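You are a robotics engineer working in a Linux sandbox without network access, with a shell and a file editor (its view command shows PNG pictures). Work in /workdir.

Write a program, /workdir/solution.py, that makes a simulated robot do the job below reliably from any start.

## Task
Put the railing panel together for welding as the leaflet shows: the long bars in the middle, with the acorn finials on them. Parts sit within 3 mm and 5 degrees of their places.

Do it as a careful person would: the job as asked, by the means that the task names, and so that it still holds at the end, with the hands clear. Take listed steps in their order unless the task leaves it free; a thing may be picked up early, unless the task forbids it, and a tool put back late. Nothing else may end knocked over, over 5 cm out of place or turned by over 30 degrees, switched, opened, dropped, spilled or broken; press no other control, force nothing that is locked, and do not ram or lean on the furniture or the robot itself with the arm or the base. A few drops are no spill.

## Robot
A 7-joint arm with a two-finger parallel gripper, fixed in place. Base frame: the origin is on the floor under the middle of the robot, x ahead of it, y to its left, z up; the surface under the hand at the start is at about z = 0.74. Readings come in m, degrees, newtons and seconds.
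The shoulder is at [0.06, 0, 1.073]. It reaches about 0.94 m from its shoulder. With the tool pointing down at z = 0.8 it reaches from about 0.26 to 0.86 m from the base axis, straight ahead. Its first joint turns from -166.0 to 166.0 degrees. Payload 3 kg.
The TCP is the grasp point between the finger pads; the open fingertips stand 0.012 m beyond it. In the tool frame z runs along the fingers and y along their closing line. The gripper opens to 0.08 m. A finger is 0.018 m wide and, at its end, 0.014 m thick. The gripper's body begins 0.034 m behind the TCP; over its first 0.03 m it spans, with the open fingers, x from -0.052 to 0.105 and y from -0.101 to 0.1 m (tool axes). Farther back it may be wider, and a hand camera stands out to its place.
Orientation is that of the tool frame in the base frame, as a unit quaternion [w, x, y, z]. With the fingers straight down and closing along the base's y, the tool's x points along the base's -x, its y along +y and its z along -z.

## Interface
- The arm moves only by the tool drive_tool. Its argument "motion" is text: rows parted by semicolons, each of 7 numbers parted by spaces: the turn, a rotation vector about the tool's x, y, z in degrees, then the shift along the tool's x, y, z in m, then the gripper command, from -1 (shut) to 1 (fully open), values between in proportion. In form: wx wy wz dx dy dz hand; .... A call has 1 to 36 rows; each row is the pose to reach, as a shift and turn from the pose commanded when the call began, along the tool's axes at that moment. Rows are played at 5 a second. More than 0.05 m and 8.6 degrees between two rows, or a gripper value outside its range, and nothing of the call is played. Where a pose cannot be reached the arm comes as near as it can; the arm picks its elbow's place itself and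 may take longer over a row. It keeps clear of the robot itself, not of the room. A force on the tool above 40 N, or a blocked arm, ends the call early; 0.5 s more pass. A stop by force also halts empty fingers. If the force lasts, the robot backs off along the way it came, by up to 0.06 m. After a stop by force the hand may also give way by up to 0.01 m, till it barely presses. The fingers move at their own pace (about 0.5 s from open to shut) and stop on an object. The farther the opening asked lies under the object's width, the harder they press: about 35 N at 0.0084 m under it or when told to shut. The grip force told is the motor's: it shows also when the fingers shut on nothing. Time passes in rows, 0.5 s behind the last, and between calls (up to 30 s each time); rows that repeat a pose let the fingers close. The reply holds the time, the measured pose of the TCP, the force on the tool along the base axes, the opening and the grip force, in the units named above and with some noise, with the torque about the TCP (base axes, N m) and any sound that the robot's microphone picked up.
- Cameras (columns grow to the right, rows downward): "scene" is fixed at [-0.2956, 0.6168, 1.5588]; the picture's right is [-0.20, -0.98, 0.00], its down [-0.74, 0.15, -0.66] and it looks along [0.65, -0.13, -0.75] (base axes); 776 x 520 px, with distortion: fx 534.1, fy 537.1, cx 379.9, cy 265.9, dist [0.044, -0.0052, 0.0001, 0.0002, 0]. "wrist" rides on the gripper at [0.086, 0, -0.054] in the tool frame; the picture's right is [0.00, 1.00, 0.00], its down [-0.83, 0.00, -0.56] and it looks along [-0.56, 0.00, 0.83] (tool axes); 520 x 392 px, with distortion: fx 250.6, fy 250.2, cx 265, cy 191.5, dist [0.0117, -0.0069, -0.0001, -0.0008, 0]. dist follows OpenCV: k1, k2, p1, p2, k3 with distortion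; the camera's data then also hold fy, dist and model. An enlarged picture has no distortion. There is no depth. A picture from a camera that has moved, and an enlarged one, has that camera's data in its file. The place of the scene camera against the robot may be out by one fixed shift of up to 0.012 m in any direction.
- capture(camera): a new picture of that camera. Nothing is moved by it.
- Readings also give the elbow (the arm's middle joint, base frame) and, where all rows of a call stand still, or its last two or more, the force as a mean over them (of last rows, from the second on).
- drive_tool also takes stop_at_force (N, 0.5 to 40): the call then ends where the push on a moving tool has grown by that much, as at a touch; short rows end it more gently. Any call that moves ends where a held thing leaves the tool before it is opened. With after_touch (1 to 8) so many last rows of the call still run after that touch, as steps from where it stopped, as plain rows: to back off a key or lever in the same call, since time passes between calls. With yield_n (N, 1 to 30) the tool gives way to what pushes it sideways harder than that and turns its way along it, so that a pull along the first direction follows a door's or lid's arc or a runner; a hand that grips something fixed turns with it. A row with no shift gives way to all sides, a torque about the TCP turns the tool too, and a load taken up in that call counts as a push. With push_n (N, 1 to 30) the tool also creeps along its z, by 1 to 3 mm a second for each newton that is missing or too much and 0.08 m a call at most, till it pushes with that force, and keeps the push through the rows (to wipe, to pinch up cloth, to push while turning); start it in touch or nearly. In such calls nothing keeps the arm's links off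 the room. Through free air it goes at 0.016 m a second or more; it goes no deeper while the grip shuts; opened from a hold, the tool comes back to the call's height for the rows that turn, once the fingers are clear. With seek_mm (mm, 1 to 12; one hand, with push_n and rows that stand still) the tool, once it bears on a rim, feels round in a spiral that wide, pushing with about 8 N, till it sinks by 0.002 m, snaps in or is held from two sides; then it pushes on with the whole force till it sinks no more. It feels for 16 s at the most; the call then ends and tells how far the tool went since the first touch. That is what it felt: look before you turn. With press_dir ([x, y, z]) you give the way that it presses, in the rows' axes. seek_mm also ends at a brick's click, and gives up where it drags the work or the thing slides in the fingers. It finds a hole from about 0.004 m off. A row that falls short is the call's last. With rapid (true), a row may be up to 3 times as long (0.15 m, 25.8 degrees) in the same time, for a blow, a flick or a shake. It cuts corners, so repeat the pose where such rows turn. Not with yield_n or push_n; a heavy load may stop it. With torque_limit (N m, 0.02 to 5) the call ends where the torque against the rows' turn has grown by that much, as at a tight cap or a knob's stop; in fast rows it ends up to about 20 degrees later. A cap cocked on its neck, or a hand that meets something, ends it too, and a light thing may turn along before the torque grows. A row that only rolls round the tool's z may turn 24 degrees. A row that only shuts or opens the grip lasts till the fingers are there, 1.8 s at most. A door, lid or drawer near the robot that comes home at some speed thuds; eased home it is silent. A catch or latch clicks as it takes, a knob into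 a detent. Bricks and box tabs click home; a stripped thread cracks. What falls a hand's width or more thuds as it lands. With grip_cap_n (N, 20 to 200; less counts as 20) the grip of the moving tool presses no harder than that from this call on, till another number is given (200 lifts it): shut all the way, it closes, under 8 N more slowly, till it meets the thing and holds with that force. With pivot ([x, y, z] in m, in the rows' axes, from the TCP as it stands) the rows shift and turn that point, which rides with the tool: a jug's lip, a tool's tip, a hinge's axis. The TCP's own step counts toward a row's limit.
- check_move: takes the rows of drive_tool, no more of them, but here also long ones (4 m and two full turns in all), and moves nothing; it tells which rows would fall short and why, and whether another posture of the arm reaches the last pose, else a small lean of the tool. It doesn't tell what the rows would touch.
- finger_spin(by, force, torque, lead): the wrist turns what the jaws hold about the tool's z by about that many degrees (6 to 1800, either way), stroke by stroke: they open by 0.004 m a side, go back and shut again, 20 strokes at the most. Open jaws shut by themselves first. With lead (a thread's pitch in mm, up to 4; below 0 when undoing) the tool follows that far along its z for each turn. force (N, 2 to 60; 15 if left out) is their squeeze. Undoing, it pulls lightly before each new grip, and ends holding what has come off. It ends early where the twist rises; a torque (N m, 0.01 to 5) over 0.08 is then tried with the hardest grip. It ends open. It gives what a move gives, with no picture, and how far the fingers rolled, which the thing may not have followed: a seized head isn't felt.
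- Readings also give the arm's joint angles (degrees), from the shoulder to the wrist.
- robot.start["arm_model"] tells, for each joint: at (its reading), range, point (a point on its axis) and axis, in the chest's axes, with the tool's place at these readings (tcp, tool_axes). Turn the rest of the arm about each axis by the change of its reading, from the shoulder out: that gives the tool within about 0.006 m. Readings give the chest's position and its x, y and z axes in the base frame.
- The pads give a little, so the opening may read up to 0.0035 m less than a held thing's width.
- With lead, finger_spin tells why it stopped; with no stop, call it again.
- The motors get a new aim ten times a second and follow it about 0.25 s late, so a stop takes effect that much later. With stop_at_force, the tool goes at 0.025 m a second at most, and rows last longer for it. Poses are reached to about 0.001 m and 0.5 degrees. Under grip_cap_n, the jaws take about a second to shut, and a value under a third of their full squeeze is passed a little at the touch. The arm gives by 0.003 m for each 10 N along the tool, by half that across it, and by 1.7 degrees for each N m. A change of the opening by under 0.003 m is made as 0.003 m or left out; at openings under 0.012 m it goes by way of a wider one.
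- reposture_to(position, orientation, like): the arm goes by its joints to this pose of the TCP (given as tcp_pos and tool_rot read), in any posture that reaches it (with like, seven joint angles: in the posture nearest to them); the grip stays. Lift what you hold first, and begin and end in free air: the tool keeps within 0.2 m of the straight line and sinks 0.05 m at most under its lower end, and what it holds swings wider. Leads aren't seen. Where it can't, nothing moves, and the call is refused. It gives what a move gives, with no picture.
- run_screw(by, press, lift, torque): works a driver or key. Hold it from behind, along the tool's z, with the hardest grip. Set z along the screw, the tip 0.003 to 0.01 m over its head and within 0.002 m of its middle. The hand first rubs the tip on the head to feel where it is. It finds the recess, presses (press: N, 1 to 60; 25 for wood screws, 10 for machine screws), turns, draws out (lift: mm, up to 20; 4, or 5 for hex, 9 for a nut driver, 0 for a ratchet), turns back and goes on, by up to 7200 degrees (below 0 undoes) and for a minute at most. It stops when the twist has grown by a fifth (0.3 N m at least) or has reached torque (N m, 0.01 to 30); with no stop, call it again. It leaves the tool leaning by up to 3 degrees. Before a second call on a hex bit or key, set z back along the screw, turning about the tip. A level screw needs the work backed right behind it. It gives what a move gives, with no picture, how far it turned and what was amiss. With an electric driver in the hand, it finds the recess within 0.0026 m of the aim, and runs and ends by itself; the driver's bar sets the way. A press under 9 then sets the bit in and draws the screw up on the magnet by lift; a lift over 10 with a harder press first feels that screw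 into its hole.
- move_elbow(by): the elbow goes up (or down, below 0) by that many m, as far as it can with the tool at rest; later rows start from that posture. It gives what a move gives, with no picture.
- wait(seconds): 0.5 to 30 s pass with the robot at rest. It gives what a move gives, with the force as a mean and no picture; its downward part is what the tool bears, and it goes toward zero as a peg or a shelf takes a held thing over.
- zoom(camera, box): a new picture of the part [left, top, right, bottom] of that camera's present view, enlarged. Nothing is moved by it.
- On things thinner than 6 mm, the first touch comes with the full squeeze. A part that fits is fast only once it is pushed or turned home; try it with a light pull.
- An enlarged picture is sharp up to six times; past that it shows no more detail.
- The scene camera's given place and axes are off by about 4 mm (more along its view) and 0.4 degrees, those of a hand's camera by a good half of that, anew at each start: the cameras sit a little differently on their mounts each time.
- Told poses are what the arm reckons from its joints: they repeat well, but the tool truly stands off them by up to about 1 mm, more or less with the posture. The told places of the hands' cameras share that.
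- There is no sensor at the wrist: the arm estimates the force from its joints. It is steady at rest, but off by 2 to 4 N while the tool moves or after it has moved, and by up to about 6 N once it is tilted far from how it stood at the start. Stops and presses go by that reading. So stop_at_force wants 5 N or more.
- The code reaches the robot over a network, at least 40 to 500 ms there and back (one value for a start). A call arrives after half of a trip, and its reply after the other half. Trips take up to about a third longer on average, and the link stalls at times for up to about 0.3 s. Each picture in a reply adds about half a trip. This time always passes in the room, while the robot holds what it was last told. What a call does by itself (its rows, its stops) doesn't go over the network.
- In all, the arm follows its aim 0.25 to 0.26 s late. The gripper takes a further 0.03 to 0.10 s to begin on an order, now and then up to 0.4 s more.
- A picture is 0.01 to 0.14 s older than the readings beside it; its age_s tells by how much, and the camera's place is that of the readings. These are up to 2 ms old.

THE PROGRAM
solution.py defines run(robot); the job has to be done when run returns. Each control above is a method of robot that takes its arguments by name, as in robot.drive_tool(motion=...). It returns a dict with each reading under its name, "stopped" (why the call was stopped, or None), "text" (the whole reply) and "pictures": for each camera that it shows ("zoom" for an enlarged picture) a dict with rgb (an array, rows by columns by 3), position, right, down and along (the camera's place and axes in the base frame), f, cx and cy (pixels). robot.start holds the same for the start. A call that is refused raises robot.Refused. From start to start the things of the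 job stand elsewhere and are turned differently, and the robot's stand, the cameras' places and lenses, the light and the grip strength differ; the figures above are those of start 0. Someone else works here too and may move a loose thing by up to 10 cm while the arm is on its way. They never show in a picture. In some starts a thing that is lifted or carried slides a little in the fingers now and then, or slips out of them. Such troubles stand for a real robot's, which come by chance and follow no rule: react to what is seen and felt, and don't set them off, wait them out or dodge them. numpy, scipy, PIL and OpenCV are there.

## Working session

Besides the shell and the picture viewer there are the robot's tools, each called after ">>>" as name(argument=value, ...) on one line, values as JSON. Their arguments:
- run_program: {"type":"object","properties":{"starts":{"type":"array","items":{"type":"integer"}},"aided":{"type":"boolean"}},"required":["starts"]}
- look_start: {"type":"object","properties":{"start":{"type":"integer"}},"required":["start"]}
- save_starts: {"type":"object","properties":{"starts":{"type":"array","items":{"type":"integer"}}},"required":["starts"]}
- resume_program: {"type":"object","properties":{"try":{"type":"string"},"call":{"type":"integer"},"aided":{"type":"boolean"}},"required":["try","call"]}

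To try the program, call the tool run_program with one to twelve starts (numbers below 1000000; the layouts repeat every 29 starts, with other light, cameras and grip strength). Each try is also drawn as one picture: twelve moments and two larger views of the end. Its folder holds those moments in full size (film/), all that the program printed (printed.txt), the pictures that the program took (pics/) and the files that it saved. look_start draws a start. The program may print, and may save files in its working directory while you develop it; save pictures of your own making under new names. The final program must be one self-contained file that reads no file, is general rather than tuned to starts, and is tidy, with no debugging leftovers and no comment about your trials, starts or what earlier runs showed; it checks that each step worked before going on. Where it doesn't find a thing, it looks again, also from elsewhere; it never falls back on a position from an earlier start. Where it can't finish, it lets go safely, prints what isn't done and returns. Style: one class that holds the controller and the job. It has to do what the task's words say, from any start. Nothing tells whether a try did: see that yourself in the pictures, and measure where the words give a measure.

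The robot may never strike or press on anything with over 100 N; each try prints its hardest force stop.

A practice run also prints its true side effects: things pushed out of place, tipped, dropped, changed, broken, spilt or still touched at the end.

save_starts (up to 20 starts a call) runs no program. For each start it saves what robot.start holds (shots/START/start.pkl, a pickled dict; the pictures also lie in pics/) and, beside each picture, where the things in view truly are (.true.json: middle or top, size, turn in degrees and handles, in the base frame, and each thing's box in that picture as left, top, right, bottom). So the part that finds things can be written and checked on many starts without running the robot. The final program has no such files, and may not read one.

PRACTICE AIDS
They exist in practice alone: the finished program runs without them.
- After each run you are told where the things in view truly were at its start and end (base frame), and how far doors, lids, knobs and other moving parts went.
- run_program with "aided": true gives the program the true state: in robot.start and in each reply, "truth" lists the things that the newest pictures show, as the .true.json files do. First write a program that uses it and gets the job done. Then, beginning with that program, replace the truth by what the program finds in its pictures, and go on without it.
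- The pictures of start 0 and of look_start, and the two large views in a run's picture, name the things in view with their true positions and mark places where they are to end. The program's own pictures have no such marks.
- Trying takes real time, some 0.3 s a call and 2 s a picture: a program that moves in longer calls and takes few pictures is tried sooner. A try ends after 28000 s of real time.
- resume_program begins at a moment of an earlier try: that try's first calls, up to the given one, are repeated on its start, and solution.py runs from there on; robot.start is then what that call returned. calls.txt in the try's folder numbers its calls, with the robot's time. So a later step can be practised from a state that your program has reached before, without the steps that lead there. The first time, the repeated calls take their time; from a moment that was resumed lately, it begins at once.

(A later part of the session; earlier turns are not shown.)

View /workdir/v/a.png

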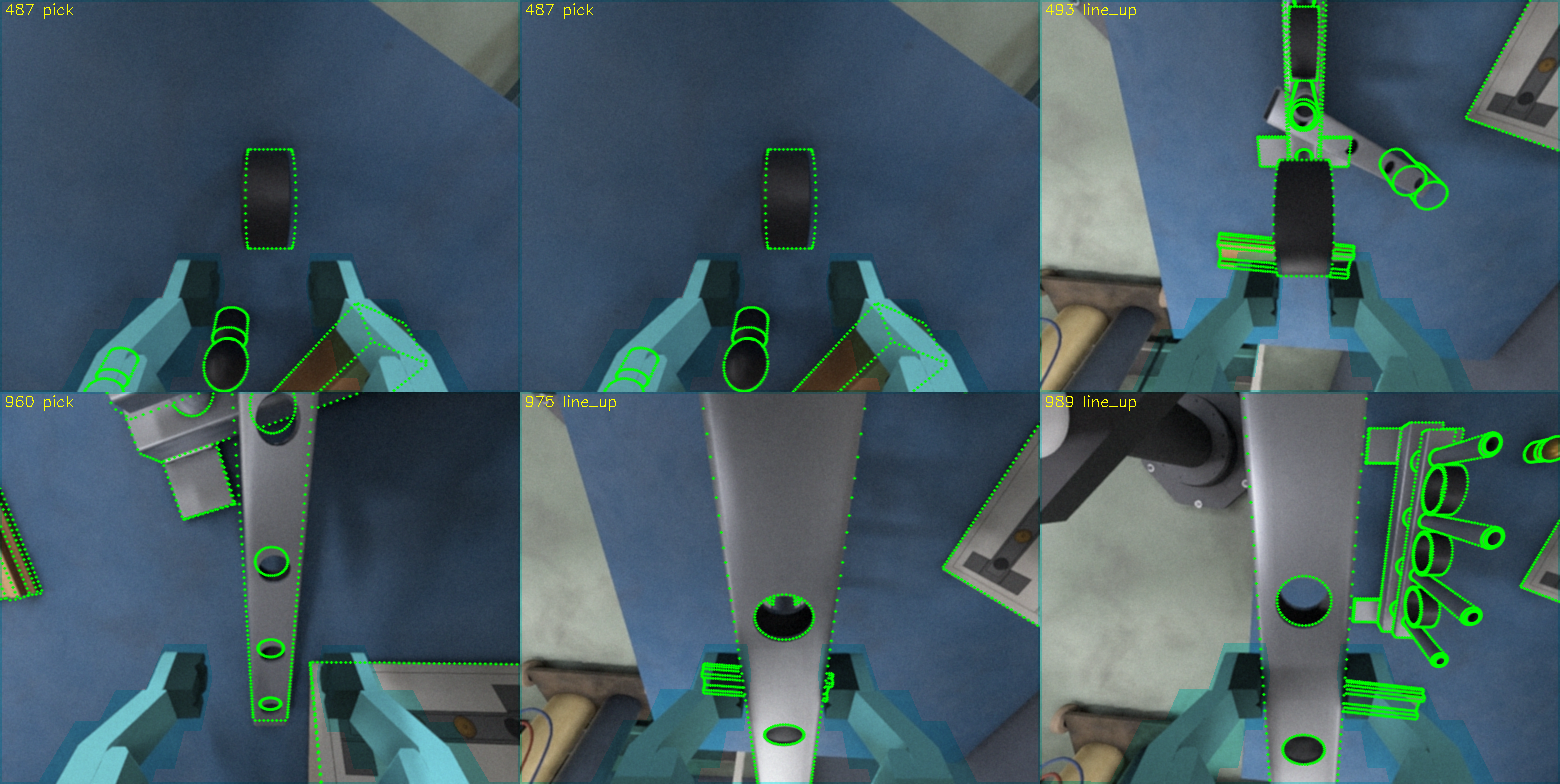

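```bash
cd /workdir && wc -l src/*.py
```

```text
    50 src/body.py
     3 src/cam14.py
   329 src/detect.py
    29 src/drops.py
    53 src/exp1.py
    51 src/exp1b.py
    21 src/exp2.py
   104 src/geo.py
   625 src/main.py
   249 src/plan.py
    22 src/rec.py
   140 src/shapes.py
    60 src/tail.py
   233 src/vision.py
  1969 total
```

```bash
cd /workdir && cat src/geo.py src/shapes.py src/body.py
```

```text
import contextlib
import itertools
from types import SimpleNamespace as Record

import cv2
import numpy as np
from scipy import ndimage
from scipy.optimize import least_squares
from scipy.spatial.transform import Rotation

UP = np.array([0.0, 0.0, 1.0])
SHOULDER = np.array([0.06, 0.0, 1.073])
UPPER_ARM, FOREARM, WRIST_OFFSET, WRIST_TO_TCP = 0.3266, 0.3928, 0.088, 0.207


def unit(v):
    return v / np.maximum(np.linalg.norm(v, axis=-1, keepdims=True), 1e-12)


def turn(vector):
    """Rotation matrix of a rotation vector in radians."""
    return cv2.Rodrigues(np.asarray(vector, float))[0]


def turn_vector(matrix):
    return Rotation.from_matrix(matrix).as_rotvec()


def level(heading):
    """Level unit vector at a heading in degrees."""
    return np.array([np.cos(np.radians(heading)), np.sin(np.radians(heading)), 0.0])


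def heading_of(v):
    return float(np.degrees(np.arctan2(v[1], v[0])))


def angle_between(a, b):
    return float(np.degrees(np.arccos(np.clip(a @ b, -1, 1))))


def turn_between(a, b):
    """Degrees of turn between two sets of axes."""
    return float(np.degrees(np.arccos(np.clip((np.sum(a * b) - 1) / 2, -1, 1))))


def wrap(angle, period=360.0):
    return (angle + period / 2) % period - period / 2


def pointing(heading, pitch=0.0, roll=0.0):
    """Tool axes with the camera side toward `heading`; a positive pitch swings the fingertips that way."""
    x = level(heading)
    straight = np.column_stack([x, np.cross(-UP, x), -UP])
    return straight @ turn([np.radians(roll), 0, 0]) @ turn([0, np.radians(pitch), 0])


def bearing(p):
    return heading_of(p - SHOULDER)


def attitude(axes):
    """Heading, pitch and roll of tool axes, as `pointing` takes them."""
    heading, roll = heading_of(axes[:, 1]) + 90, -np.degrees(np.arcsin(axes[2, 1]))
    x, _, z = pointing(heading, 0, roll).T
    return np.array([heading, np.degrees(np.arctan2(axes[:, 2] @ x, axes[:, 2] @ z)), roll])


def posture(p, axes):
    """How the arm stands, with its elbow up, at a tool pose."""
    z = axes[:, 2]
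    back = p - WRIST_TO_TCP * z
    forearm = level(bearing(back)) - 0.3 * UP
    for _ in range(4):
        offset = unit(forearm - (forearm @ z) * z)
        wrist = back - WRIST_OFFSET * offset
        stretch = np.linalg.norm(wrist - SHOULDER)
        out = (wrist - SHOULDER) / stretch
        over = unit(UP - out[2] * out)
        span = min(stretch, UPPER_ARM + FOREARM)
        along = (UPPER_ARM ** 2 - FOREARM ** 2 + span ** 2) / (2 * span)
        elbow = SHOULDER + along * out + np.sqrt(max(UPPER_ARM ** 2 - along ** 2, 0.0)) * over
        link = unit(wrist - elbow)
        forearm = 0.978 * link - 0.21 * unit(UP - link[2] * link)
    left = unit(np.cross(forearm, z) * np.sign(forearm @ offset))
    return Record(elbow=elbow, wrist=wrist, stretch=stretch, forearm=forearm, offset=offset, left=left,
                  twist=angle_between(left, level(bearing(wrist) + 90)), bend=angle_between(forearm, z),
                  spin=wrap(np.degrees(np.arctan2(offset @ axes[:, 1], -offset @ axes[:, 0])) + 45))


def radius_of(p):
    """Level distance from the axis about which the arm swings."""
    return float(np.hypot(*(p - SHOULDER)[:2]))


def polar(heading, radius, z):
    return np.append((SHOULDER + radius * level(heading))[:2], z)


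def within_reach(p, axes):
    """A place, drawn toward the robot as far as the arm needs to hold the tool there."""
    while posture(p, axes).stretch > 0.7 and radius_of(p) > 0.3:
        p = p - 0.005 * level(bearing(p))
    return p
def box(low, high, rounding=0.0, bore=0.0):
    """A box. Its edges along x may be rounded, and it may be drilled for the bars."""
    low, high = np.array(low, float), np.array(high, float)
    return Record(round=False, centre=(low + high) / 2, half=(high - low) / 2, rounding=rounding, bore=bore)


def circle_edges(centre, radius, below, above, sharp, count=48):
    """Edges round a level circle between two faces, each given by its (outward, upward) normal."""
    out = np.array([level(a) for a in (np.arange(count) + 0.5) * 360 / count])
    faces = [n[0] * out + n[1] * UP for n in (below, above)]
    return np.column_stack([centre + radius * out, np.cross(UP, out), *faces, np.full(count, sharp)])


def line_edges(a, b, one, other, sharp, step=0.004):
    """Edges along a straight line between two faces."""
    a, b = np.array(a, float), np.array(b, float)
    count = max(1, round(np.linalg.norm(b - a) / step))
    points = a + np.outer((np.arange(count) + 0.5) / count, b - a)
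    return np.column_stack([points, np.tile([*unit(b - a), *one, *other, sharp], (count, 1))])


def turned_shape(profile, tone, bore=0.0, socket=0.0, step=0.002):
    """A body of revolution about z from its outer (radius, height) profile in mm, centred on its middle."""
    profile = np.array(profile, float) / 1000
    profile[:, 1] -= profile[-1, 1] / 2
    run = unit(np.diff(profile, axis=0))
    normals = [(0, -1), *np.column_stack([run[:, 1], -run[:, 0]]), (0, 1)]
    edges = []
    for (r, z), below, above in zip(profile, normals, normals[1:]):
        edges.append(circle_edges(z * UP, r, below, above, np.dot(below, above) < 0.85))
    for (r0, z0), (r1, z1), n in zip(profile, profile[1:], normals[1:]):
        for a in np.arange(0, 360, 7.5):
            faces = [n[0] * level(a + side) + n[1] * UP for side in (-3.75, 3.75)]
            edges.append(line_edges(r0 * level(a) + z0 * UP, r1 * level(a) + z1 * UP, *faces, False, step))
    half = profile[-1, 1]
    if bore or socket:
        edges.append(circle_edges(-half * UP, bore or socket, (0, -1), (-1, 0), True))
    if bore:
        edges.append(circle_edges(half * UP, bore, (0, 1), (-1, 0), True))
    solid = Record(round=True, radii=profile[:, 0], heights=profile[:, 1], bore=bore)
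    size, edges = np.array([profile[:, 0].max(), profile[:, 0].max(), half]), np.vstack(edges)
    return Record(solids=[solid], edges=edges, skin=edges[::2, :3], tone=tone, half=size, reach=np.linalg.norm(size[1:]))


def box_edges(solid):
    edges, rounding = [], solid.rounding
    for axis in range(3):
        along, one, other = np.roll(np.eye(3), -axis, axis=0)
        for a, b in itertools.product((one, -one), (other, -other)):
            middle, span = solid.centre + (a + b) * solid.half, along * solid.half
            if axis or not rounding:
                edges.append(line_edges(middle - span, middle + span, a, b, True))
                continue
            fan = [a * np.cos(t) + b * np.sin(t) for t in np.linspace(0, np.pi / 2, 7)]
            for n0, n1 in zip(fan, fan[1:]):
                point = middle + rounding * (unit(n0 + n1) - a - b)
                edges.append(line_edges(point - span, point + span, n0, n1, False))
    return edges


def block_shape(boxes, tone):
    """A body of boxes, the first of which may be a drilled tube."""
    tube, edges = boxes[0], [edge for solid in boxes for edge in box_edges(solid)]
    for x in HOLES if tube.bore else ():
        for side in (-1, 1):
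            edges.append(circle_edges(tube.centre + [x, 0, side * tube.half[2]], tube.bore, (0, side), (0, side), True))
    skin = [solid.centre + solid.half * np.array(list(itertools.product(*(np.linspace(-1, 1, int(h / 0.004) + 2) for h in solid.half))))
            for solid in boxes]
    size = np.max([np.abs(solid.centre) + solid.half for solid in boxes], axis=0)
    return Record(solids=boxes, edges=np.vstack(edges), skin=np.vstack(skin), tone=tone, half=size, reach=np.linalg.norm(size))


def bar_shape(length):
    return turned_shape([(6.3, 0), (8, 2), (8, length - 2), (6.3, length)], "steel", bore=0.006, step=0.004)


PITCH = 0.066
HOLES = PITCH * np.array([-1.5, -0.5, 0.5, 1.5])
RACK_HOLES = 0.05 * np.array([-1.5, -0.5, 0.5, 1.5])
SOCKET = [(12, 0), (12, 16.5), (7, 21)]
BALL = [(14 * np.sin(a), 33 - 14 * np.cos(a)) for a in np.radians(np.linspace(32, 177, 16))]
ACORN = [(11, 22.5), (13, 25), (13.5, 28.5), (12.9, 33), (11.2, 38), (8.7, 42), (5.2, 46), (1.9, 49)]
SHAPES = {
    "long bar": bar_shape(180),
    "short bar": bar_shape(152),
    "sleeve": turned_shape([(11.7, 0), (12.5, 0.8), (12.5, 24.2), (11.7, 25)], "steel", bore=0.0086),
    "ring": turned_shape([(24, 0), (24, 20)], "black", bore=0.0215),
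    "ball finial": turned_shape(SOCKET + BALL, "black", socket=0.0086),
    "acorn finial": turned_shape(SOCKET + ACORN, "brass", socket=0.0086),
    "rail": block_shape([box([-0.125, -0.015, -0.0075], [0.125, 0.015, 0.0075], 0.002, 0.0085)], "steel"),
    "base": block_shape([box([-0.14, -0.02, 0.006], [0.14, 0.02, 0.036], 0.003, 0.008), box([-0.14, -0.06, 0], [-0.1, 0.06, 0.006]),
                         box([0.1, -0.06, 0], [0.14, 0.06, 0.006])], "steel"),
    "rack": block_shape([box([-0.1, -0.023, 0], [0.1, 0.023, 0.03])], "wood"),
    "tray": block_shape([box([-0.11, -0.035, 0], [0.11, 0.035, 0.004]), box([-0.11, -0.027, 0.004], [0.11, -0.017, 0.014]),
                         box([-0.11, 0.017, 0.004], [0.11, 0.027, 0.014])], "wood"),
    "unknown": turned_shape([(20, 0), (20, 60)], "any"),
    "leaflet": block_shape([box([-0.21, 0, 0], [0.21, 0.003, 0.297])], "paper"),
}


def thing(kind, p, axes=np.eye(3), shape=None):
    return Record(kind=kind, shape=shape or SHAPES[kind], p=np.array(p, float), axes=np.array(axes, float))


def moved(body, p, axes=None):
    return thing(body.kind, p, body.axes if axes is None else axes, body.shape)


def distance(body, points, hollow=False):
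    """Signed distance of points from a body; never more than the true one."""
    local = (points - body.p) @ body.axes
    gaps = []
    for solid in body.shape.solids:
        if solid.round:
            r, z = np.hypot(local[..., 0], local[..., 1]), local[..., 2]
            side, end = r - np.interp(z, solid.heights, solid.radii), np.abs(z) - solid.heights[-1]
            if hollow and solid.bore:
                side = np.maximum(side, solid.bore - r)
            over = np.stack([side, end], axis=-1)
        else:
            over = np.abs(local - solid.centre) - solid.half
            corner = over[..., 1:] + solid.rounding
            side = np.linalg.norm(np.maximum(corner, 0), axis=-1) + np.minimum(corner.max(axis=-1), 0) - solid.rounding
            if hollow and solid.bore:
                side = np.maximum(side, solid.bore - np.hypot(np.abs(local[..., :1] - HOLES).min(axis=-1), local[..., 1]))
            over = np.stack([side, over[..., 0]], axis=-1)
        gaps.append(np.linalg.norm(np.maximum(over, 0), axis=-1) + np.minimum(over.max(axis=-1), 0))
    return np.min(gaps, axis=0)


def loose_shape(boxes):
    size = np.max([np.abs(solid.centre) + solid.half for solid in boxes], axis=0)
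    return Record(solids=boxes, half=size, reach=np.linalg.norm(size))


def tops(bodies):
    """Points on the bodies' upper sides: the highest in each 2 mm square."""
    points = np.vstack([np.zeros((0, 3))] + [body.p + body.shape.skin @ body.axes.T for body in bodies])
    points = points[np.argsort(-points[:, 2])]
    return points[np.unique(np.round(points[:, :2] / 0.002) @ [1, 10000], return_index=True)[1]]


def spans(*rows):
    """Boxes as (box, low or high, axis) in m, from rows of x, y and z ranges in mm."""
    return np.array(rows, float).reshape(-1, 3, 2).transpose(0, 2, 1) / 1000


FINGER = spans((-9, 9, 0, 14, -9, 12), (-9.5, 9.5, 6, 23, -20, -7), (-10.5, 10.5, 12, 29, -36, -17))
PALM = spans((-20, 20, -101, 101, -52, -34), (-24, 24, -102, 102, -75, -52), (-32, 32, -104, 104, -125, -75),
             (-52, -28, -17, 17, -86, -44.5), (68, 105, -15, 15, -80, -47), (80, 98, -15, 15, -47, -38),
             (30, 75, -6, 6, -110, -72), (-46, 46, -90, 46, -160, -105))
WRIST = spans((-50, 135, -50, 56, -82, 52))
LOWER_ARM = spans((-55, 55, 30, 130, -170, 52), (-58, 58, -58, 100, -400, -170))
CORNERS = np.array(list(itertools.product((0, 1), repeat=3)))


def finger_boxes(narrowest, widest, margin=0.0):
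    """The room, in tool axes, that the fingers take between two openings, with a margin on all but their inner faces."""
    right = FINGER + [[-margin, narrowest / 2, -margin], [margin, widest / 2 + margin, min(margin, 0.004)]]
    left = right.copy()
    left[:, :, 1] = -right[:, ::-1, 1]
    return np.vstack([left, right])


def grown(boxes, margin):
    return boxes + [[-margin], [margin]]


def arm_frames(p, axes, margin):
    """The wrist and the forearm as (origin, axes, boxes)."""
    arm = posture(p, axes)
    return [(arm.wrist, np.column_stack([arm.offset, arm.left, axes[:, 2]]), grown(WRIST, margin)),
            (arm.wrist, np.column_stack([np.cross(arm.left, arm.forearm), arm.left, arm.forearm]), grown(LOWER_ARM, margin))]


def headroom(frames, points):
    """How far boxes, given as (origin, axes, boxes), can sink till they meet one of the points; below 0 if they must rise."""
    room = np.inf
    for origin, axes, boxes in frames:
        corners = origin + boxes[:, CORNERS, range(3)].reshape(-1, 3) @ axes.T
        under = points[((points > corners.min(axis=0)) & (points < corners.max(axis=0)))[:, :2].all(axis=1)]
        rise = np.where(np.abs(axes[2]) < 1e-9, 1e-9, axes[2])
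        faces, local = np.sort(boxes / rise, axis=1)[..., None], (axes / rise).T @ (under - origin).T
        enter, leave = (faces[:, 0] - local).max(axis=1), (faces[:, 1] - local).min(axis=1)
        room = min(room, enter[enter <= leave].min(initial=np.inf))
    return room


def lowest(p, axes, boxes):
    return p[2] + (boxes[:, CORNERS, range(3)] @ axes[2]).min()
```

```bash
cd /workdir && cat src/vision.py
```

```text
def project(view, points):
    """Pixels and depths of points."""
    local = (points - view.eye) @ view.axes
    depth = np.maximum(local[..., 2], 1e-3)
    return view.centre + view.f * local[..., :2] / depth[..., None], depth


def pixel_motion(view, points, motion):
    """How far the pixels of points move when the points make a small motion."""
    return (project(view, points + 1e-4 * motion)[0] - project(view, points)[0]) / 1e-4


def in_frame(view, pixels, border=2):
    height, width = view.rgb.shape[:2]
    return (pixels >= border).all(axis=-1) & (pixels[..., 0] < width - 1 - border) & (pixels[..., 1] < height - 1 - border)


def hidden(points, eye, body, margin):
    """Which points are hidden from the eye by a body."""
    rays = unit(eye - points)
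    nearest = ((body.p - points) * rays).sum(axis=1)
    close = np.linalg.norm(points + rays * nearest[:, None] - body.p, axis=1) < body.shape.reach + margin + 0.001
    result = np.zeros(len(points), bool)
    if close.any():
        steps = nearest[close, None] + np.arange(-body.shape.reach, body.shape.reach, 0.002)
        ahead = (steps > 0.0005) & (steps < np.linalg.norm(eye - points[close], axis=1)[:, None])
        gaps = distance(body, points[close, None] + steps[..., None] * rays[close, None], hollow=True)
        result[close] = ((gaps < margin) & ahead).any(axis=1)
    return result


def outline(body, view, others=()):
    """Points on the visible edges of a body, and the picture's unit normals across them."""
    edges = body.shape.edges
    sight = (view.eye - body.p) @ body.axes - edges[:, :3]
    one, other = (edges[:, 6:9] * sight).sum(axis=1) > 0, (edges[:, 9:12] * sight).sum(axis=1) > 0
    keep = (one != other) | ((edges[:, 12] > 0) & one)
    keep &= in_frame(view, project(view, body.p + edges[:, :3] @ body.axes.T)[0], -40)
    edges, sight = edges[keep], sight[keep]
    tangents = np.where(edges[:, 12:] > 0, edges[:, 3:6], unit(np.cross(edges[:, 6:9] + edges[:, 9:12], sight)))
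    points, tangents = body.p + edges[:, :3] @ body.axes.T, tangents @ body.axes.T
    seen = ~hidden(points, view.eye, body, -0.0003)
    for cover in others:
        seen[seen] = ~hidden(points[seen], view.eye, cover, 0.0003)
    along = unit(pixel_motion(view, points[seen], tangents[seen]))
    return points[seen], np.column_stack([along[:, 1], -along[:, 0]])


def silhouette(view, bodies):
    """Mask of the pixels that bodies cover."""
    total = np.zeros(view.rgb.shape[:2], np.uint8)
    rim = np.array([level(a) for a in range(0, 360, 15)])
    signs = np.array(list(itertools.product((-1, 1), repeat=3)))

    def hull_mask(body, pieces):
        mask = np.zeros_like(total)
        for piece in pieces:
            pixels, depth = project(view, body.p + piece @ body.axes.T)
            if depth.max() > 0.01:
                hull = cv2.convexHull(np.clip(pixels * 16, -1e6, 1e6).astype(np.int32))
                cv2.fillConvexPoly(mask, hull, 1, shift=4)
        return mask

    for body in bodies:
        for solid in body.shape.solids:
            if not solid.round:
                total |= hull_mask(body, [solid.centre + signs * solid.half])
                continue
            rings = [r * rim + z * UP for r, z in zip(solid.radii, solid.heights)]
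            mask = hull_mask(body, [np.vstack(pair) for pair in zip(rings, rings[1:])])
            if solid.bore > 0.02:
                ends = [hull_mask(body, [solid.bore * rim + z * UP]) for z in solid.heights[[0, -1]]]
                mask &= 1 - (ends[0] & ends[1])
            total |= mask
    return total > 0


def sample(image, pixels):
    """Bilinear look-up at a two-dimensional array of pixels."""
    return cv2.remap(image, pixels.astype(np.float32), None, cv2.INTER_LINEAR, borderMode=cv2.BORDER_CONSTANT)


def smoothed(view, sigma):
    """The picture on a scale on which edges in light and shade weigh alike."""
    return cv2.GaussianBlur(np.sqrt(view.rgb.astype(np.float32) + 8), (0, 0), sigma)


def edge_field(view, sigma):
    """Per pixel, the doubled direction of its edge, of length near 1 on any clear edge."""
    if sigma not in view.fields:
        image = smoothed(view, sigma)
        gx, gy = (cv2.Sobel(image, cv2.CV_32F, *d, scale=sigma / 8) for d in ((1, 0), (0, 1)))
        xx, yy, xy = (gx * gx).sum(axis=2), (gy * gy).sum(axis=2), (gx * gy).sum(axis=2)
        view.fields[sigma] = np.dstack([xx - yy, 2 * xy]) / (xx + yy + 0.2 ** 2)[..., None]
    return view.fields[sigma]


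def slide(body, views, others, directions, radius):
    """Moves a body along two directions to where its edges match best; returns it with the match (0 to 1)."""
    sights = [(view, *outline(body, view, others)) for view in views]
    sights = [(view, points, normals) for view, points, normals in sights if len(points) >= 12]
    if not sights:
        return body, 0.0
    scales = [view.f / np.median(project(view, points)[1]) for view, points, _ in sights]
    step = max(radius / 12, 0.0005, 1 / max(scales))
    count = int(np.ceil(radius / step))
    grid = step * np.array([g for g in itertools.product(range(-count, count + 1), repeat=2) if np.hypot(*g) <= count + 0.5])
    match, seen = 0.0, 0.0
    for (view, points, normals), scale in zip(sights, scales):
        pick = np.linspace(0, len(points) - 1, min(len(points), 150)).astype(int)
        points, (nx, ny) = points[pick], normals[pick].T
        moves = np.stack([pixel_motion(view, points, d) for d in directions])
        where = project(view, points)[0] + np.tensordot(grid, moves, 1)
        field = sample(edge_field(view, float(np.clip(2.0 ** np.round(np.log2(step * scale)), 1, 8))), where)
        usable = sample(view.usable, where)
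        match = match + ((field[..., 0] * (nx * nx - ny * ny) + field[..., 1] * 2 * nx * ny) * usable).sum(axis=1)
        seen = seen + usable.sum(axis=1)
    match = match / np.maximum(seen, 60)
    best = match.argmax()
    return moved(body, body.p + grid[best] @ np.array(directions)), float(match[best])


def find_edges(view, points, normals, window):
    """For each outline point, the offset in pixels to the picture's nearest clear edge, its weight, and if it is in view.

    An edge is put where the light itself changes fastest, since blur moves it on any other scale."""
    if "light" not in view.fields:
        view.fields["even"] = smoothed(view, 0.9)
        view.fields["light"] = cv2.GaussianBlur((view.rgb.astype(np.float32) / 255) ** 2.2, (0, 0), 0.9)
    steps = np.arange(-np.ceil(window) - 2.5, np.ceil(window) + 2.6, 0.5)
    line = project(view, points)[0][:, None] + steps[:, None] * normals[:, None]
    along = np.column_stack([-normals[:, 1], normals[:, 0]])[:, None]
    profiles = [np.mean([sample(view.fields[name], line + k * along) for k in (-1.5, 0, 1.5)], axis=0) for name in ("even", "light")]
    strength, change = (np.linalg.norm(colours[:, 2:] - colours[:, :-2], axis=2) for colours in profiles)
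    left, middle, right, strength, steps = change[:, :-2], change[:, 1:-1], change[:, 2:], strength[:, 1:-1], steps[2:-2]
    clear = strength ** 2 / (strength ** 2 + 0.2 ** 2)
    merit = ((middle >= left) & (middle > right)) * clear * strength ** 0.25 * np.exp(-(steps / window) ** 2)
    row, best = np.arange(len(points)), merit.argmax(axis=1)
    a, b, c = left[row, best], middle[row, best], right[row, best]
    offsets = steps[best] + 0.25 * np.clip((c - a) / np.maximum(2 * b - a - c, 1e-9), -1, 1)
    usable = (sample(view.usable, line[:, [0, -1]]) > 0.99).all(axis=1)
    return offsets, clear[row, best] * (merit[row, best] > 0) * usable, usable


def edge_rows(body, view, others, window, motions):
    """Matches a body's outline to a picture: how each match answers to the motions, its offset and its weight.

    Offsets are in units of an edge's usual error. A motion is a shift, a turn and the point that it turns about."""
    points, normals = outline(body, view, others)
    if len(points) < 12:
        return Record(slopes=np.zeros((0, len(motions))), offsets=np.zeros(0), weights=np.zeros(0), spans=np.zeros(0), due=0)
    scale = view.f / np.median(project(view, points)[1])
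    tolerance = max(0.7, 0.0002 * scale)
    span = max(window * scale, 1.8 * tolerance)
    offsets, weights, usable = find_edges(view, points, normals, span)
    slopes = [(pixel_motion(view, points, v + np.cross(w, points - about)) * normals).sum(axis=1) for v, w, about in motions]
    return Record(slopes=np.column_stack(slopes) / tolerance, offsets=offsets / tolerance, weights=weights,
                  spans=np.full(len(points), span / tolerance), due=max(usable.sum(), 0.3 * len(points)))


def robust_step(rows, amounts):
    """The step that best meets the matches, where each amount is expected within 1 of zero; and the share that it meets."""
    slopes, offsets, weights, spans = (np.concatenate([getattr(r, name) for r in rows]) for name in ("slopes", "offsets", "weights", "spans"))
    step = np.zeros(len(amounts))
    for narrowing in np.geomspace(1, 1 / 3, 6):
        trust = 0.2 * weights / (1 + ((offsets - slopes @ step) / np.maximum(spans * narrowing, 1)) ** 2) ** 2
        step = np.linalg.solve((slopes.T * trust) @ slopes + np.eye(len(step)), (slopes.T * trust) @ offsets - amounts)
    met = weights * (np.abs(offsets - slopes @ step) < 1.5)
    return step, float(met.sum() / max(sum(r.due for r in rows), 20))


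def freedoms(shifts, turns):
    """Shift and turn vectors of (direction, spread) pairs; turns spread in degrees."""
    linear = [np.multiply(d, spread) for d, spread in shifts] + [np.zeros(3)] * len(turns)
    angular = [np.zeros(3)] * len(shifts) + [np.multiply(d, np.radians(spread)) for d, spread in turns]
    return np.array(linear), np.array(angular)


def fit(body, views, others, shifts, turns=(), window=0.002):
    """Fits a body to the edges in pictures by the given shifts and turns; returns it with the share of it that fits."""
    linear, angular = freedoms(shifts, turns)
    start, amounts, share = body, np.zeros(len(linear)), 0.0
    for narrowing in (1, 0.6, 0.35, 0.2) if views else ():
        motions = [(v, w, body.p) for v, w in zip(linear, angular)]
        step, share = robust_step([edge_rows(body, view, others, window * narrowing, motions) for view in views], amounts)
        amounts += step
        body = moved(start, start.p + amounts @ linear, turn(amounts @ angular) @ start.axes)
    return body, share


def mount_view(view, mount):
    """Sets a view's camera from its told place and the error of its mounting: a shift and a turn in camera axes."""
    eye, axes = view.told
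    view.eye, view.axes = eye + axes @ mount[:3], axes @ turn(mount[3:])


def wrist_view(picture, mount, p, axes, opening, held=()):
    """An enlarged wrist picture with its camera, the hand in it, and the pixels that the hand and its load leave usable."""
    told = (np.array(picture["position"]), np.column_stack([picture[name] for name in ("right", "down", "along")]))
    view = Record(rgb=picture["rgb"], told=told, f=picture["f"], centre=np.array([picture["cx"], picture["cy"]]), fields={})
    mount_view(view, mount)
    view.hand = thing("hand", p, axes, loose_shape([box(*span) for span in [*finger_boxes(opening, opening), PALM[0]]]))
    view.frame = np.pad(np.ones(np.subtract(view.rgb.shape[:2], 4), np.float32), 2)
    spread = 2 * int(1 + view.f / 125) + 1
    view.usable = view.frame * (1 - cv2.dilate(silhouette(view, [view.hand, *held]).astype(np.uint8), np.ones((spread, spread))))
    return view


def calibrate(base, views):
    """Finds the camera's mounting error and the base's pose together from views in different attitudes."""
    linear, angular = freedoms([(level(0), 0.01), (level(90), 0.01), (UP, 0.0005)], [(UP, 3)])
    spread = np.array([0.002, 0.002, 0.003, 0.005, 0.005, 0.005])
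    start, amounts = base, np.zeros(10 + 3 * len(views))
    for window in (0.005, 0.004, 0.003, 0.002, 0.001, 0.0006, 0.0004):
        rows = []
        for k, view in enumerate(views):
            mount_view(view, amounts[4:10] * spread)
            sway = np.kron(np.eye(len(views))[:, k:k + 1], 0.0004 * np.eye(3))
            view.eye = view.eye + amounts[10:] @ sway
            motions = [(v, w, base.p) for v, w in zip(linear, angular)]
            motions += [(-view.axes @ m[:3], -view.axes @ m[3:], view.eye) for m in np.diag(spread)]
            motions += [(-v, np.zeros(3), base.p) for v in sway]
            rows.append(edge_rows(base, view, (), window, motions))
        step, share = robust_step(rows, amounts)
        amounts += step
        base = moved(start, start.p + amounts[:4] @ linear, turn(amounts[:4] @ angular) @ start.axes)
    return amounts[4:10] * spread, base, share


def tip_of(bar):
    """A standing bar with only the edges of its upper end."""
    edges = bar.shape.edges
    return thing(bar.kind, bar.p, bar.axes, Record(**{**vars(bar.shape), "edges": edges[edges[:, 2] > bar.shape.half[2] - 0.02]}))
```

```bash
cd /workdir && cat src/detect.py
```

```text
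CELL, CELLS = 0.003, 800
CORNER = SHOULDER[:2] - CELL * CELLS / 2
FLAT = [level(0), level(90)]
LEAFLET_LEAN = np.radians(27)
SEED_HEIGHT = 0.015


def blueness(view):
    if "blue" not in view.fields:
        rgb = cv2.GaussianBlur(view.rgb.astype(np.float32), (0, 0), 0.8) + 4
        view.fields["blue"] = np.log(rgb[..., 2] / rgb[..., 0])
    return view.fields["blue"]


def covered(view, table):
    """From 0 where the picture is as blue as the bare table around to 1 where it shows something else."""
    if "covered" not in view.fields:
        blue = blueness(view) - table.white
        coarse = blue[::4, ::4]
        weight = np.clip((coarse - 0.2) / 0.15, 0, 1) ** 2
        usual = (cv2.GaussianBlur(coarse * weight, (0, 0), 8) + 0.025) / (cv2.GaussianBlur(weight, (0, 0), 8) + 0.05)
        view.fields["covered"] = np.clip((0.78 - blue / cv2.resize(usual, blue.shape[::-1])) / 0.22, 0, 1)
    return view.fields["covered"]


def outlined(view, table):
    """Like `covered`, but without the glare, which fades into the bare table with no edge between."""
    blue = cv2.GaussianBlur(blueness(view), (0, 0), 1.5) - table.white
    even = (np.linalg.norm(edge_field(view, 2.0), axis=2) < 0.6) & (np.hypot(*np.gradient(blue)) < 0.03) & (blue > 0.06)
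    labels = ndimage.label(cv2.morphologyEx(even.astype(np.uint8), cv2.MORPH_OPEN, np.ones((5, 5))))[0]
    bare = np.bincount(labels.ravel(), (0.75 - covered(view, table)).ravel()) > 100
    bare[0] = False
    return covered(view, table) * (1 - cv2.dilate(bare[labels].astype(np.uint8), np.ones((5, 5))))


def warm(view, table):
    """1 where the picture shows wood or brass."""
    return (blueness(view) < table.white - 0.15).astype(np.float32)


def from_above(view, image, z):
    """A picture as it falls on the level plane at a height, on the plan's grid."""
    lens = np.array([[view.f, 0, view.centre[0]], [0, view.f, view.centre[1]], [0, 0, 1]])
    plane = view.axes.T @ np.column_stack([CELL * level(0), CELL * level(90), np.append(CORNER, z) - view.eye])
    flat = cv2.warpPerspective(image.astype(np.float32), lens @ plane, (CELLS, CELLS), flags=cv2.WARP_INVERSE_MAP | cv2.INTER_LINEAR)
    steps = np.arange(CELLS, dtype=np.float32)
    return flat * (plane[2, 0] * steps + plane[2, 1] * steps[:, None] + plane[2, 2] > 0.05)


def cell_place(index, z):
    """The place of a cell of the plan, given by its flat index."""
    return np.append(CORNER + CELL * np.array(divmod(index, CELLS))[::-1], z)


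def find_table(views, z):
    """The light's colour on the white fingers, and for each cell of the plan how far inside the table's edge it lies."""
    fingers = [blueness(view)[(view.usable == 0) & (view.rgb.min(axis=2) > 100) & (view.rgb.max(axis=2) < 250)] for view in views]
    table = Record(z=z, white=float(np.median(np.concatenate(fingers))))
    votes = sum(from_above(view, (0.5 - covered(view, table)) * view.usable, z) for view in views)
    labels = ndimage.label(cv2.morphologyEx((votes > 0.2).astype(np.uint8), cv2.MORPH_OPEN, np.ones((13, 13))))[0]
    sizes = np.bincount(labels.ravel())
    sizes[0] = 0
    hull = cv2.convexHull(cv2.findNonZero((sizes[labels] > 0.25 * sizes.max()).astype(np.uint8)))
    table.inset = CELL * cv2.distanceTransform(cv2.fillConvexPoly(np.zeros((CELLS, CELLS), np.uint8), hull, 1), cv2.DIST_L2, 5)
    return table


def find_leaflet(views, table):
    """Finds the leaning leaflet by its lower edge, and strikes the ground that it stands on from the table."""
    front = thing("front", UP * table.z, shape=loose_shape([box([-0.21, -0.03, 0], [0.21, 0.03, 0.1])]))
    field = plan(views, table, (), [covered(view, table) for view in views], table.z + 0.002)
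    bare = cv2.morphologyEx((field < 0).astype(np.uint8), cv2.MORPH_OPEN, np.ones((5, 5)))
    field[CELL * cv2.distanceTransform(1 - bare, cv2.DIST_L2, 5) > 0.065] = 0
    front, match = match_footprint(field, front)
    if match < 0.45:
        return []
    axes = front.axes if front.axes[:, 1] @ (front.p - SHOULDER) > 0 else front.axes @ turn(UP * np.pi)
    leaflet = thing("leaflet", front.p - 0.03 * axes[:, 1], axes @ turn([-LEAFLET_LEAN, 0, 0]))
    leaflet = slide(leaflet, views, (), FLAT, 0.03)[0]
    for window in (0.012, 0.004):
        leaflet = fit(leaflet, views, (), [(d, 0.02) for d in FLAT], [(UP, 5)], window)[0]
    rows, columns = CELL * np.indices((CELLS, CELLS))
    offsets = np.dstack([columns, rows]) + CORNER - leaflet.p[:2]
    along, behind = offsets @ leaflet.axes[:2, 0], offsets @ unit(leaflet.axes[:2, 2])
    table.inset = np.minimum(table.inset, np.maximum(np.maximum(np.abs(along) - 0.21, -behind), 0)).astype(np.float32)
    for view in views:
        view.fields.pop("table")
    return [leaflet]


def table_inset(table, points):
    """How far inside the table's edge points lie."""
    cells = np.clip(np.round((points[..., :2] - CORNER) / CELL).astype(int), 0, CELLS - 1)
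    return table.inset[cells[..., 1], cells[..., 0]]


def telling(view, table, known):
    """The pixels that would show the bare table if there were nothing on it but the known things."""
    if "table" not in view.fields:
        rows, columns = np.indices(view.usable.shape)
        rays = np.dstack([columns - view.centre[0], rows - view.centre[1], np.full(rows.shape, view.f)]) @ view.axes.T
        ground = view.eye + rays * ((table.z - view.eye[2]) / np.minimum(rays[..., 2:], -1e-3))
        view.fields["table"] = view.usable * (table_inset(table, ground) > 0.008)
    spread = 2 * int(1 + 0.002 * view.f / (view.eye[2] - table.z)) + 1
    return view.fields["table"] * (1 - cv2.dilate(silhouette(view, known).astype(np.uint8), np.ones((spread, spread))))


def plan(views, table, known, images, z):
    """What the pictures' images agree on at a height: up to 0.5 where they are all set, -0.5 where clear, 0 where unseen."""
    total, count = 0.0, 0.0
    for view, image in zip(views, images):
        weight = telling(view, table, known) * (3 - 2 * image)
        total, count = total + from_above(view, (image - 0.5) * weight, z), count + from_above(view, weight, z)
    return total / np.maximum(count, 1) * (table.inset > 0)


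def match_footprint(field, body):
    """Where a body's footprint, turned any way about the vertical, best matches a plan; and how well (up to 1)."""
    count = int((body.shape.reach + 0.025) / CELL)
    rows, columns = CELL * np.mgrid[-count:count + 1, -count:count + 1]
    gap = np.min([distance(body, np.dstack([body.p[0] + columns, body.p[1] + rows, np.full(rows.shape, body.p[2] + z)]))
                  for z in (0.003, 0.02)], axis=0)
    inside, around = gap < 0, (gap > 0.006) & (gap < 0.02)
    kernel = (inside / inside.sum() - around / around.sum()).astype(np.float32)
    left, top, width, height = cv2.boundingRect((field != 0).astype(np.uint8))
    best = (0.0, 0, 0)
    for heading in np.arange(0, 180, 3.0) if width else ():
        turned = cv2.warpAffine(kernel, cv2.getRotationMatrix2D((count, count), -heading, 1), kernel.shape)
        _, score, _, (column, row) = cv2.minMaxLoc(cv2.filter2D(field[top:top + height, left:left + width], -1, turned, borderType=cv2.BORDER_CONSTANT))
        best = max(best, (score, (top + row) * CELLS + left + column, heading))
    return moved(body, cell_place(best[1], body.p[2]), turn(UP * np.radians(best[2])) @ body.axes), best[0]


def best_views(views, p, count=3):
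    """The views that show a place most nearly from above."""
    showing = [view for view in views if sample(view.usable, project(view, p)[0][None, None])[0, 0] > 0.5]
    return sorted(showing, key=lambda view: unit(p - view.eye)[2])[:count]


def settle(body, views, others, window):
    """Fits a body that rests on a level face; it keeps its height unless the pictures are clearly against that."""
    turns = [] if stands(body) else [(UP, 10)]
    fitted, share = fit(body, views, others, [(d, 0.01) for d in FLAT] + [(UP, 0.0007)], turns, window)
    if abs(fitted.p[2] - body.p[2]) < 0.002:
        fitted.p[2] = body.p[2]
    return fitted, share


def best_of(pairs, count=1):
    """The best of (body, merit) pairs."""
    return sorted(pairs, key=lambda pair: -pair[1])[:count]


def refind(body, views, others, radius):
    """Measures a resting thing again within a radius of where it was; returns it with the share of it that fits."""
    return best_of(settle(guess, views, others, 0.003) for guess in (body, slide(body, views, others, FLAT, radius)[0]))[0]


def fit_freely(body, views, others):
    """Fits a body that may lean any way."""
    for window in (0.006, 0.003):
        body, share = fit(body, views, others, [(d, 0.005) for d in np.eye(3)], [(d, 15) for d in np.eye(3)], window)
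    return body, share


def lying(kind, z):
    """A round part as it lies on its side on a face at a height."""
    solid = SHAPES[kind].solids[0]
    heights = [(np.max(solid.radii * np.cos(t) - solid.heights * np.sin(t)), t) for t in np.radians(np.arange(-6, 6.1, 0.5))]
    height, tilt = min(heights)
    return thing(kind, UP * (z + height), turn([0, np.pi / 2 - tilt, 0]))


def standing(kind, z):
    return thing(kind, UP * (z + SHAPES[kind].half[2]))


def stands(body):
    """Whether a body is round and upright, and so the same from all sides."""
    return body.shape.solids[0].round and abs(body.axes[2, 2]) > 0.99


def steady_rests(kind, z):
    """The ways in which a part stays put on a face at a height, the handiest first."""
    rests = [standing(kind, z)] * ("bar" not in kind) + ([] if kind == "rail" else [lying(kind, z)])
    return rests[::-1] if kind == "ring" else rests


def long_axis(body):
    return body.axes[:, body.shape.half.argmax()]


def spot_block(body, views, table, known):
    """Where a long thing that rests on the table as `body` does seems to be; with the matches of its footprint and its edges."""
    wooden = body.shape.tone == "wood"
    images = [warm(view, table) if wooden else covered(view, table) * (1 - warm(view, table)) for view in views]
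    body, match = match_footprint(plan(views, table, known, images, table.z + 0.01), body)
    near = best_views(views, body.p)
    body, share = settle(slide(body, near, known, FLAT, 0.012)[0], near, known, 0.006)
    return body, match, share


def find_block(kind, views, table, known):
    """A list of the base, the rack or the tray; empty if it is not to be seen."""
    body, match, share = spot_block(thing(kind, UP * table.z), views, table, known)
    return [body] if match > 0.5 and share > 0.4 and match + share > 1.15 else []


def find_propped(body, views, others, lifts):
    """A long part with its ends raised from those of `body` by two of the lifts, or on its edge; with its share."""
    along, length = long_axis(body), 2 * body.shape.half.max()
    poses = [((a + b) / 2, np.cross(along, UP) * np.arcsin((a - b) / length)) for a, b in itertools.product(lifts, repeat=2) if abs(a - b) < 0.07]
    if body.kind == "rail":
        poses.append((body.shape.half[1] - body.shape.half[2], along * np.pi / 2))
    guesses = [slide(moved(body, body.p + lift * UP, turn(UP * np.radians(swing)) @ turn(tilt) @ body.axes), views, others, FLAT, 0.024)
               for lift, tilt in poses for swing in (-3, 0, 3)]
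    return best_of(fit_freely(guess, views, others) for guess, _ in best_of(guesses, 5))[0]


def filled(body, views, table, others):
    """The shares of a body's picture that are not bare table, and that are warm in colour."""
    masks = [silhouette(view, [body]) * view.usable * ~silhouette(view, others) for view in views]
    area = max(sum(mask.sum() for mask in masks), 1)
    return [float(sum((mask * image(view, table)).sum() for view, mask in zip(views, masks)) / area) for image in (covered, warm)]


def rack_bars(rack, kind):
    """Bars of a kind as they would stand in each hole of a rack."""
    return [thing(kind, rack.p + x * rack.axes[:, 0] + (0.004 + SHAPES[kind].half[2]) * UP) for x in RACK_HOLES]


def bars_in(rack, views, table, known):
    """The bars that stand in a rack."""
    found = []
    for guesses in zip(rack_bars(rack, "long bar"), rack_bars(rack, "short bar")):
        tips = [slide(tip_of(bar), views, known, FLAT, 0.006) for bar in guesses]
        tip, match = max(tips, key=lambda pair: pair[1])
        bar = thing(tip.kind, tip.p)
        if match > 0.4 and slide(bar, views, known, FLAT, 0.002)[1] > 0.4 and filled(bar, views, table, known)[0] > 0.6:
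            found.append(bar)
    return found


def neighbours(p, bodies, radius):
    return [body for body in bodies if np.linalg.norm(body.p - p) < radius + body.shape.reach]


def still_there(body, views, table, known):
    """Whether pictures show a thing where it was."""
    near, others = best_views(views, body.p), [other for other in neighbours(body.p, known, 0.15) if other is not body]
    seen, share = refind(body, near, others, 0.004)
    return share > 0.5 and np.linalg.norm(seen.p - body.p) < 0.003 and filled(seen, near, table, others)[0] > 0.5


def clashes(body, others, depth=0.0025):
    """Whether a body would reach into one of the others."""
    skin = body.p + body.shape.skin[::4] @ body.axes.T
    return any(distance(other, skin, hollow=True).min() < -depth for other in neighbours(body.p, others, body.shape.reach))


def overlap(body, views, table, clear):
    """From 0 to 1, how well a body matches what covers the table in and around its picture, among the `clear` pixels."""
    both, either = 120, 200
    for view, pixels in zip(views, clear):
        mask, spread = silhouette(view, [body]), 2 * int(0.006 * view.f / project(view, body.p)[1]) + 1
        patch = covered(view, table) * pixels * cv2.dilate(mask.astype(np.uint8), np.ones((spread, spread)))
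        both, either = both + patch[mask].sum(), either + pixels[mask].sum() + patch[~mask].sum()
    return float(both / either)


def identify(seed, views, table, known, kinds):
    """The part, standing, lying or leaning, that best explains the pictures near a place just over a face; and its merit."""
    others, ground = neighbours(seed, known, 0.15), seed - SEED_HEIGHT * UP
    clear = [telling(view, table, known) for view in views]

    def tried(body, heading):
        body, match = slide(moved(body, body.p + ground, turn(UP * np.radians(heading)) @ body.axes), views, others, FLAT, 0.014)
        return body, 0.0 if clashes(body, others, 0.005) else match * overlap(body, views, table, clear)

    def rated(body, share):
        if (filled(body, views, table, others)[1] > 0.4) != (body.shape.tone == "brass") or clashes(body, others):
            return body, 0.0
        return body, (share + slide(body, views, others, FLAT, 0.0005)[1] + overlap(body, views, table, clear)) / 3

    guesses = best_of([tried(standing(kind, 0), 0) for kind in kinds], 3)
    results = [rated(*settle(body, views, others, 0.003)) for body, _ in guesses]
    if best_of(results)[0][1] < 0.72:
        for kind in (kind for kind in kinds if "bar" not in kind):
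            guesses += best_of([tried(lying(kind, 0), heading) for heading in range(0, 360 if "finial" in kind else 180, 15)], 2)
        results += [rated(*settle(body, views, others, 0.003)) for body, _ in best_of(guesses[len(results):], 4)]
    if best_of(results)[0][1] < 0.62 and best_of(guesses)[0][1] > 0.15:
        for body, _ in best_of(guesses, 3):
            body, share = fit_freely(body, views, others)
            results.append(rated(body, share - 0.2))
    return best_of(results)[0]


def ledges(bodies):
    """Places just over the upper faces of blocks, where a fallen part could lie."""
    places = []
    for body in bodies:
        for solid in body.shape.solids if body.kind in ("base", "rack", "tray", "rail") else ():
            counts = np.maximum(np.round(solid.half[:2] / 0.011), 1)
            for x, y in itertools.product(*((2 * np.arange(count) + 1) / count - 1 for count in counts)):
                places.append(body.p + body.axes @ (solid.centre + solid.half * [x, y, 1]) + SEED_HEIGHT * UP)
    return places


def taken(p, bodies):
    return any(distance(body, p) < 0.008 for body in bodies)


def places_near(p, radius, places):
    return [q for q in places if np.linalg.norm((q - p)[:2]) < radius]


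def strange_places(views, table, known, image=covered):
    """Places where something stands on the table that no known thing explains: the middles of flat rings, then the clearest first."""
    field = 2 * np.maximum(plan(views, table, known, [image(view, table) for view in views], table.z + SEED_HEIGHT), 0)
    rows, columns = CELL * np.mgrid[-10:11, -10:11]
    wall, sector = np.exp(-((np.hypot(rows, columns) - 0.0228) / 0.002) ** 2), np.floor(np.arctan2(rows, columns) / np.pi * 4) % 8
    arcs = np.sort([cv2.filter2D(field, -1, wall * (sector == k) * 8 / wall.sum()) for k in range(8)], axis=0)
    lumps, places = cv2.GaussianBlur(field, (0, 0), 0.007 / CELL), []
    for score, least in ((arcs[2:5].mean(axis=0) - 2 * lumps, 0.15), (lumps, 0.2)):
        peaks = np.flatnonzero((score > least) & (score == cv2.dilate(score, np.ones((9, 9)))))
        places += [cell_place(index, table.z + SEED_HEIGHT) for index in peaks[np.argsort(-score.ravel()[peaks])]]
    return [p for p in places if radius_of(p) < 0.93 and not taken(p, known)]
```

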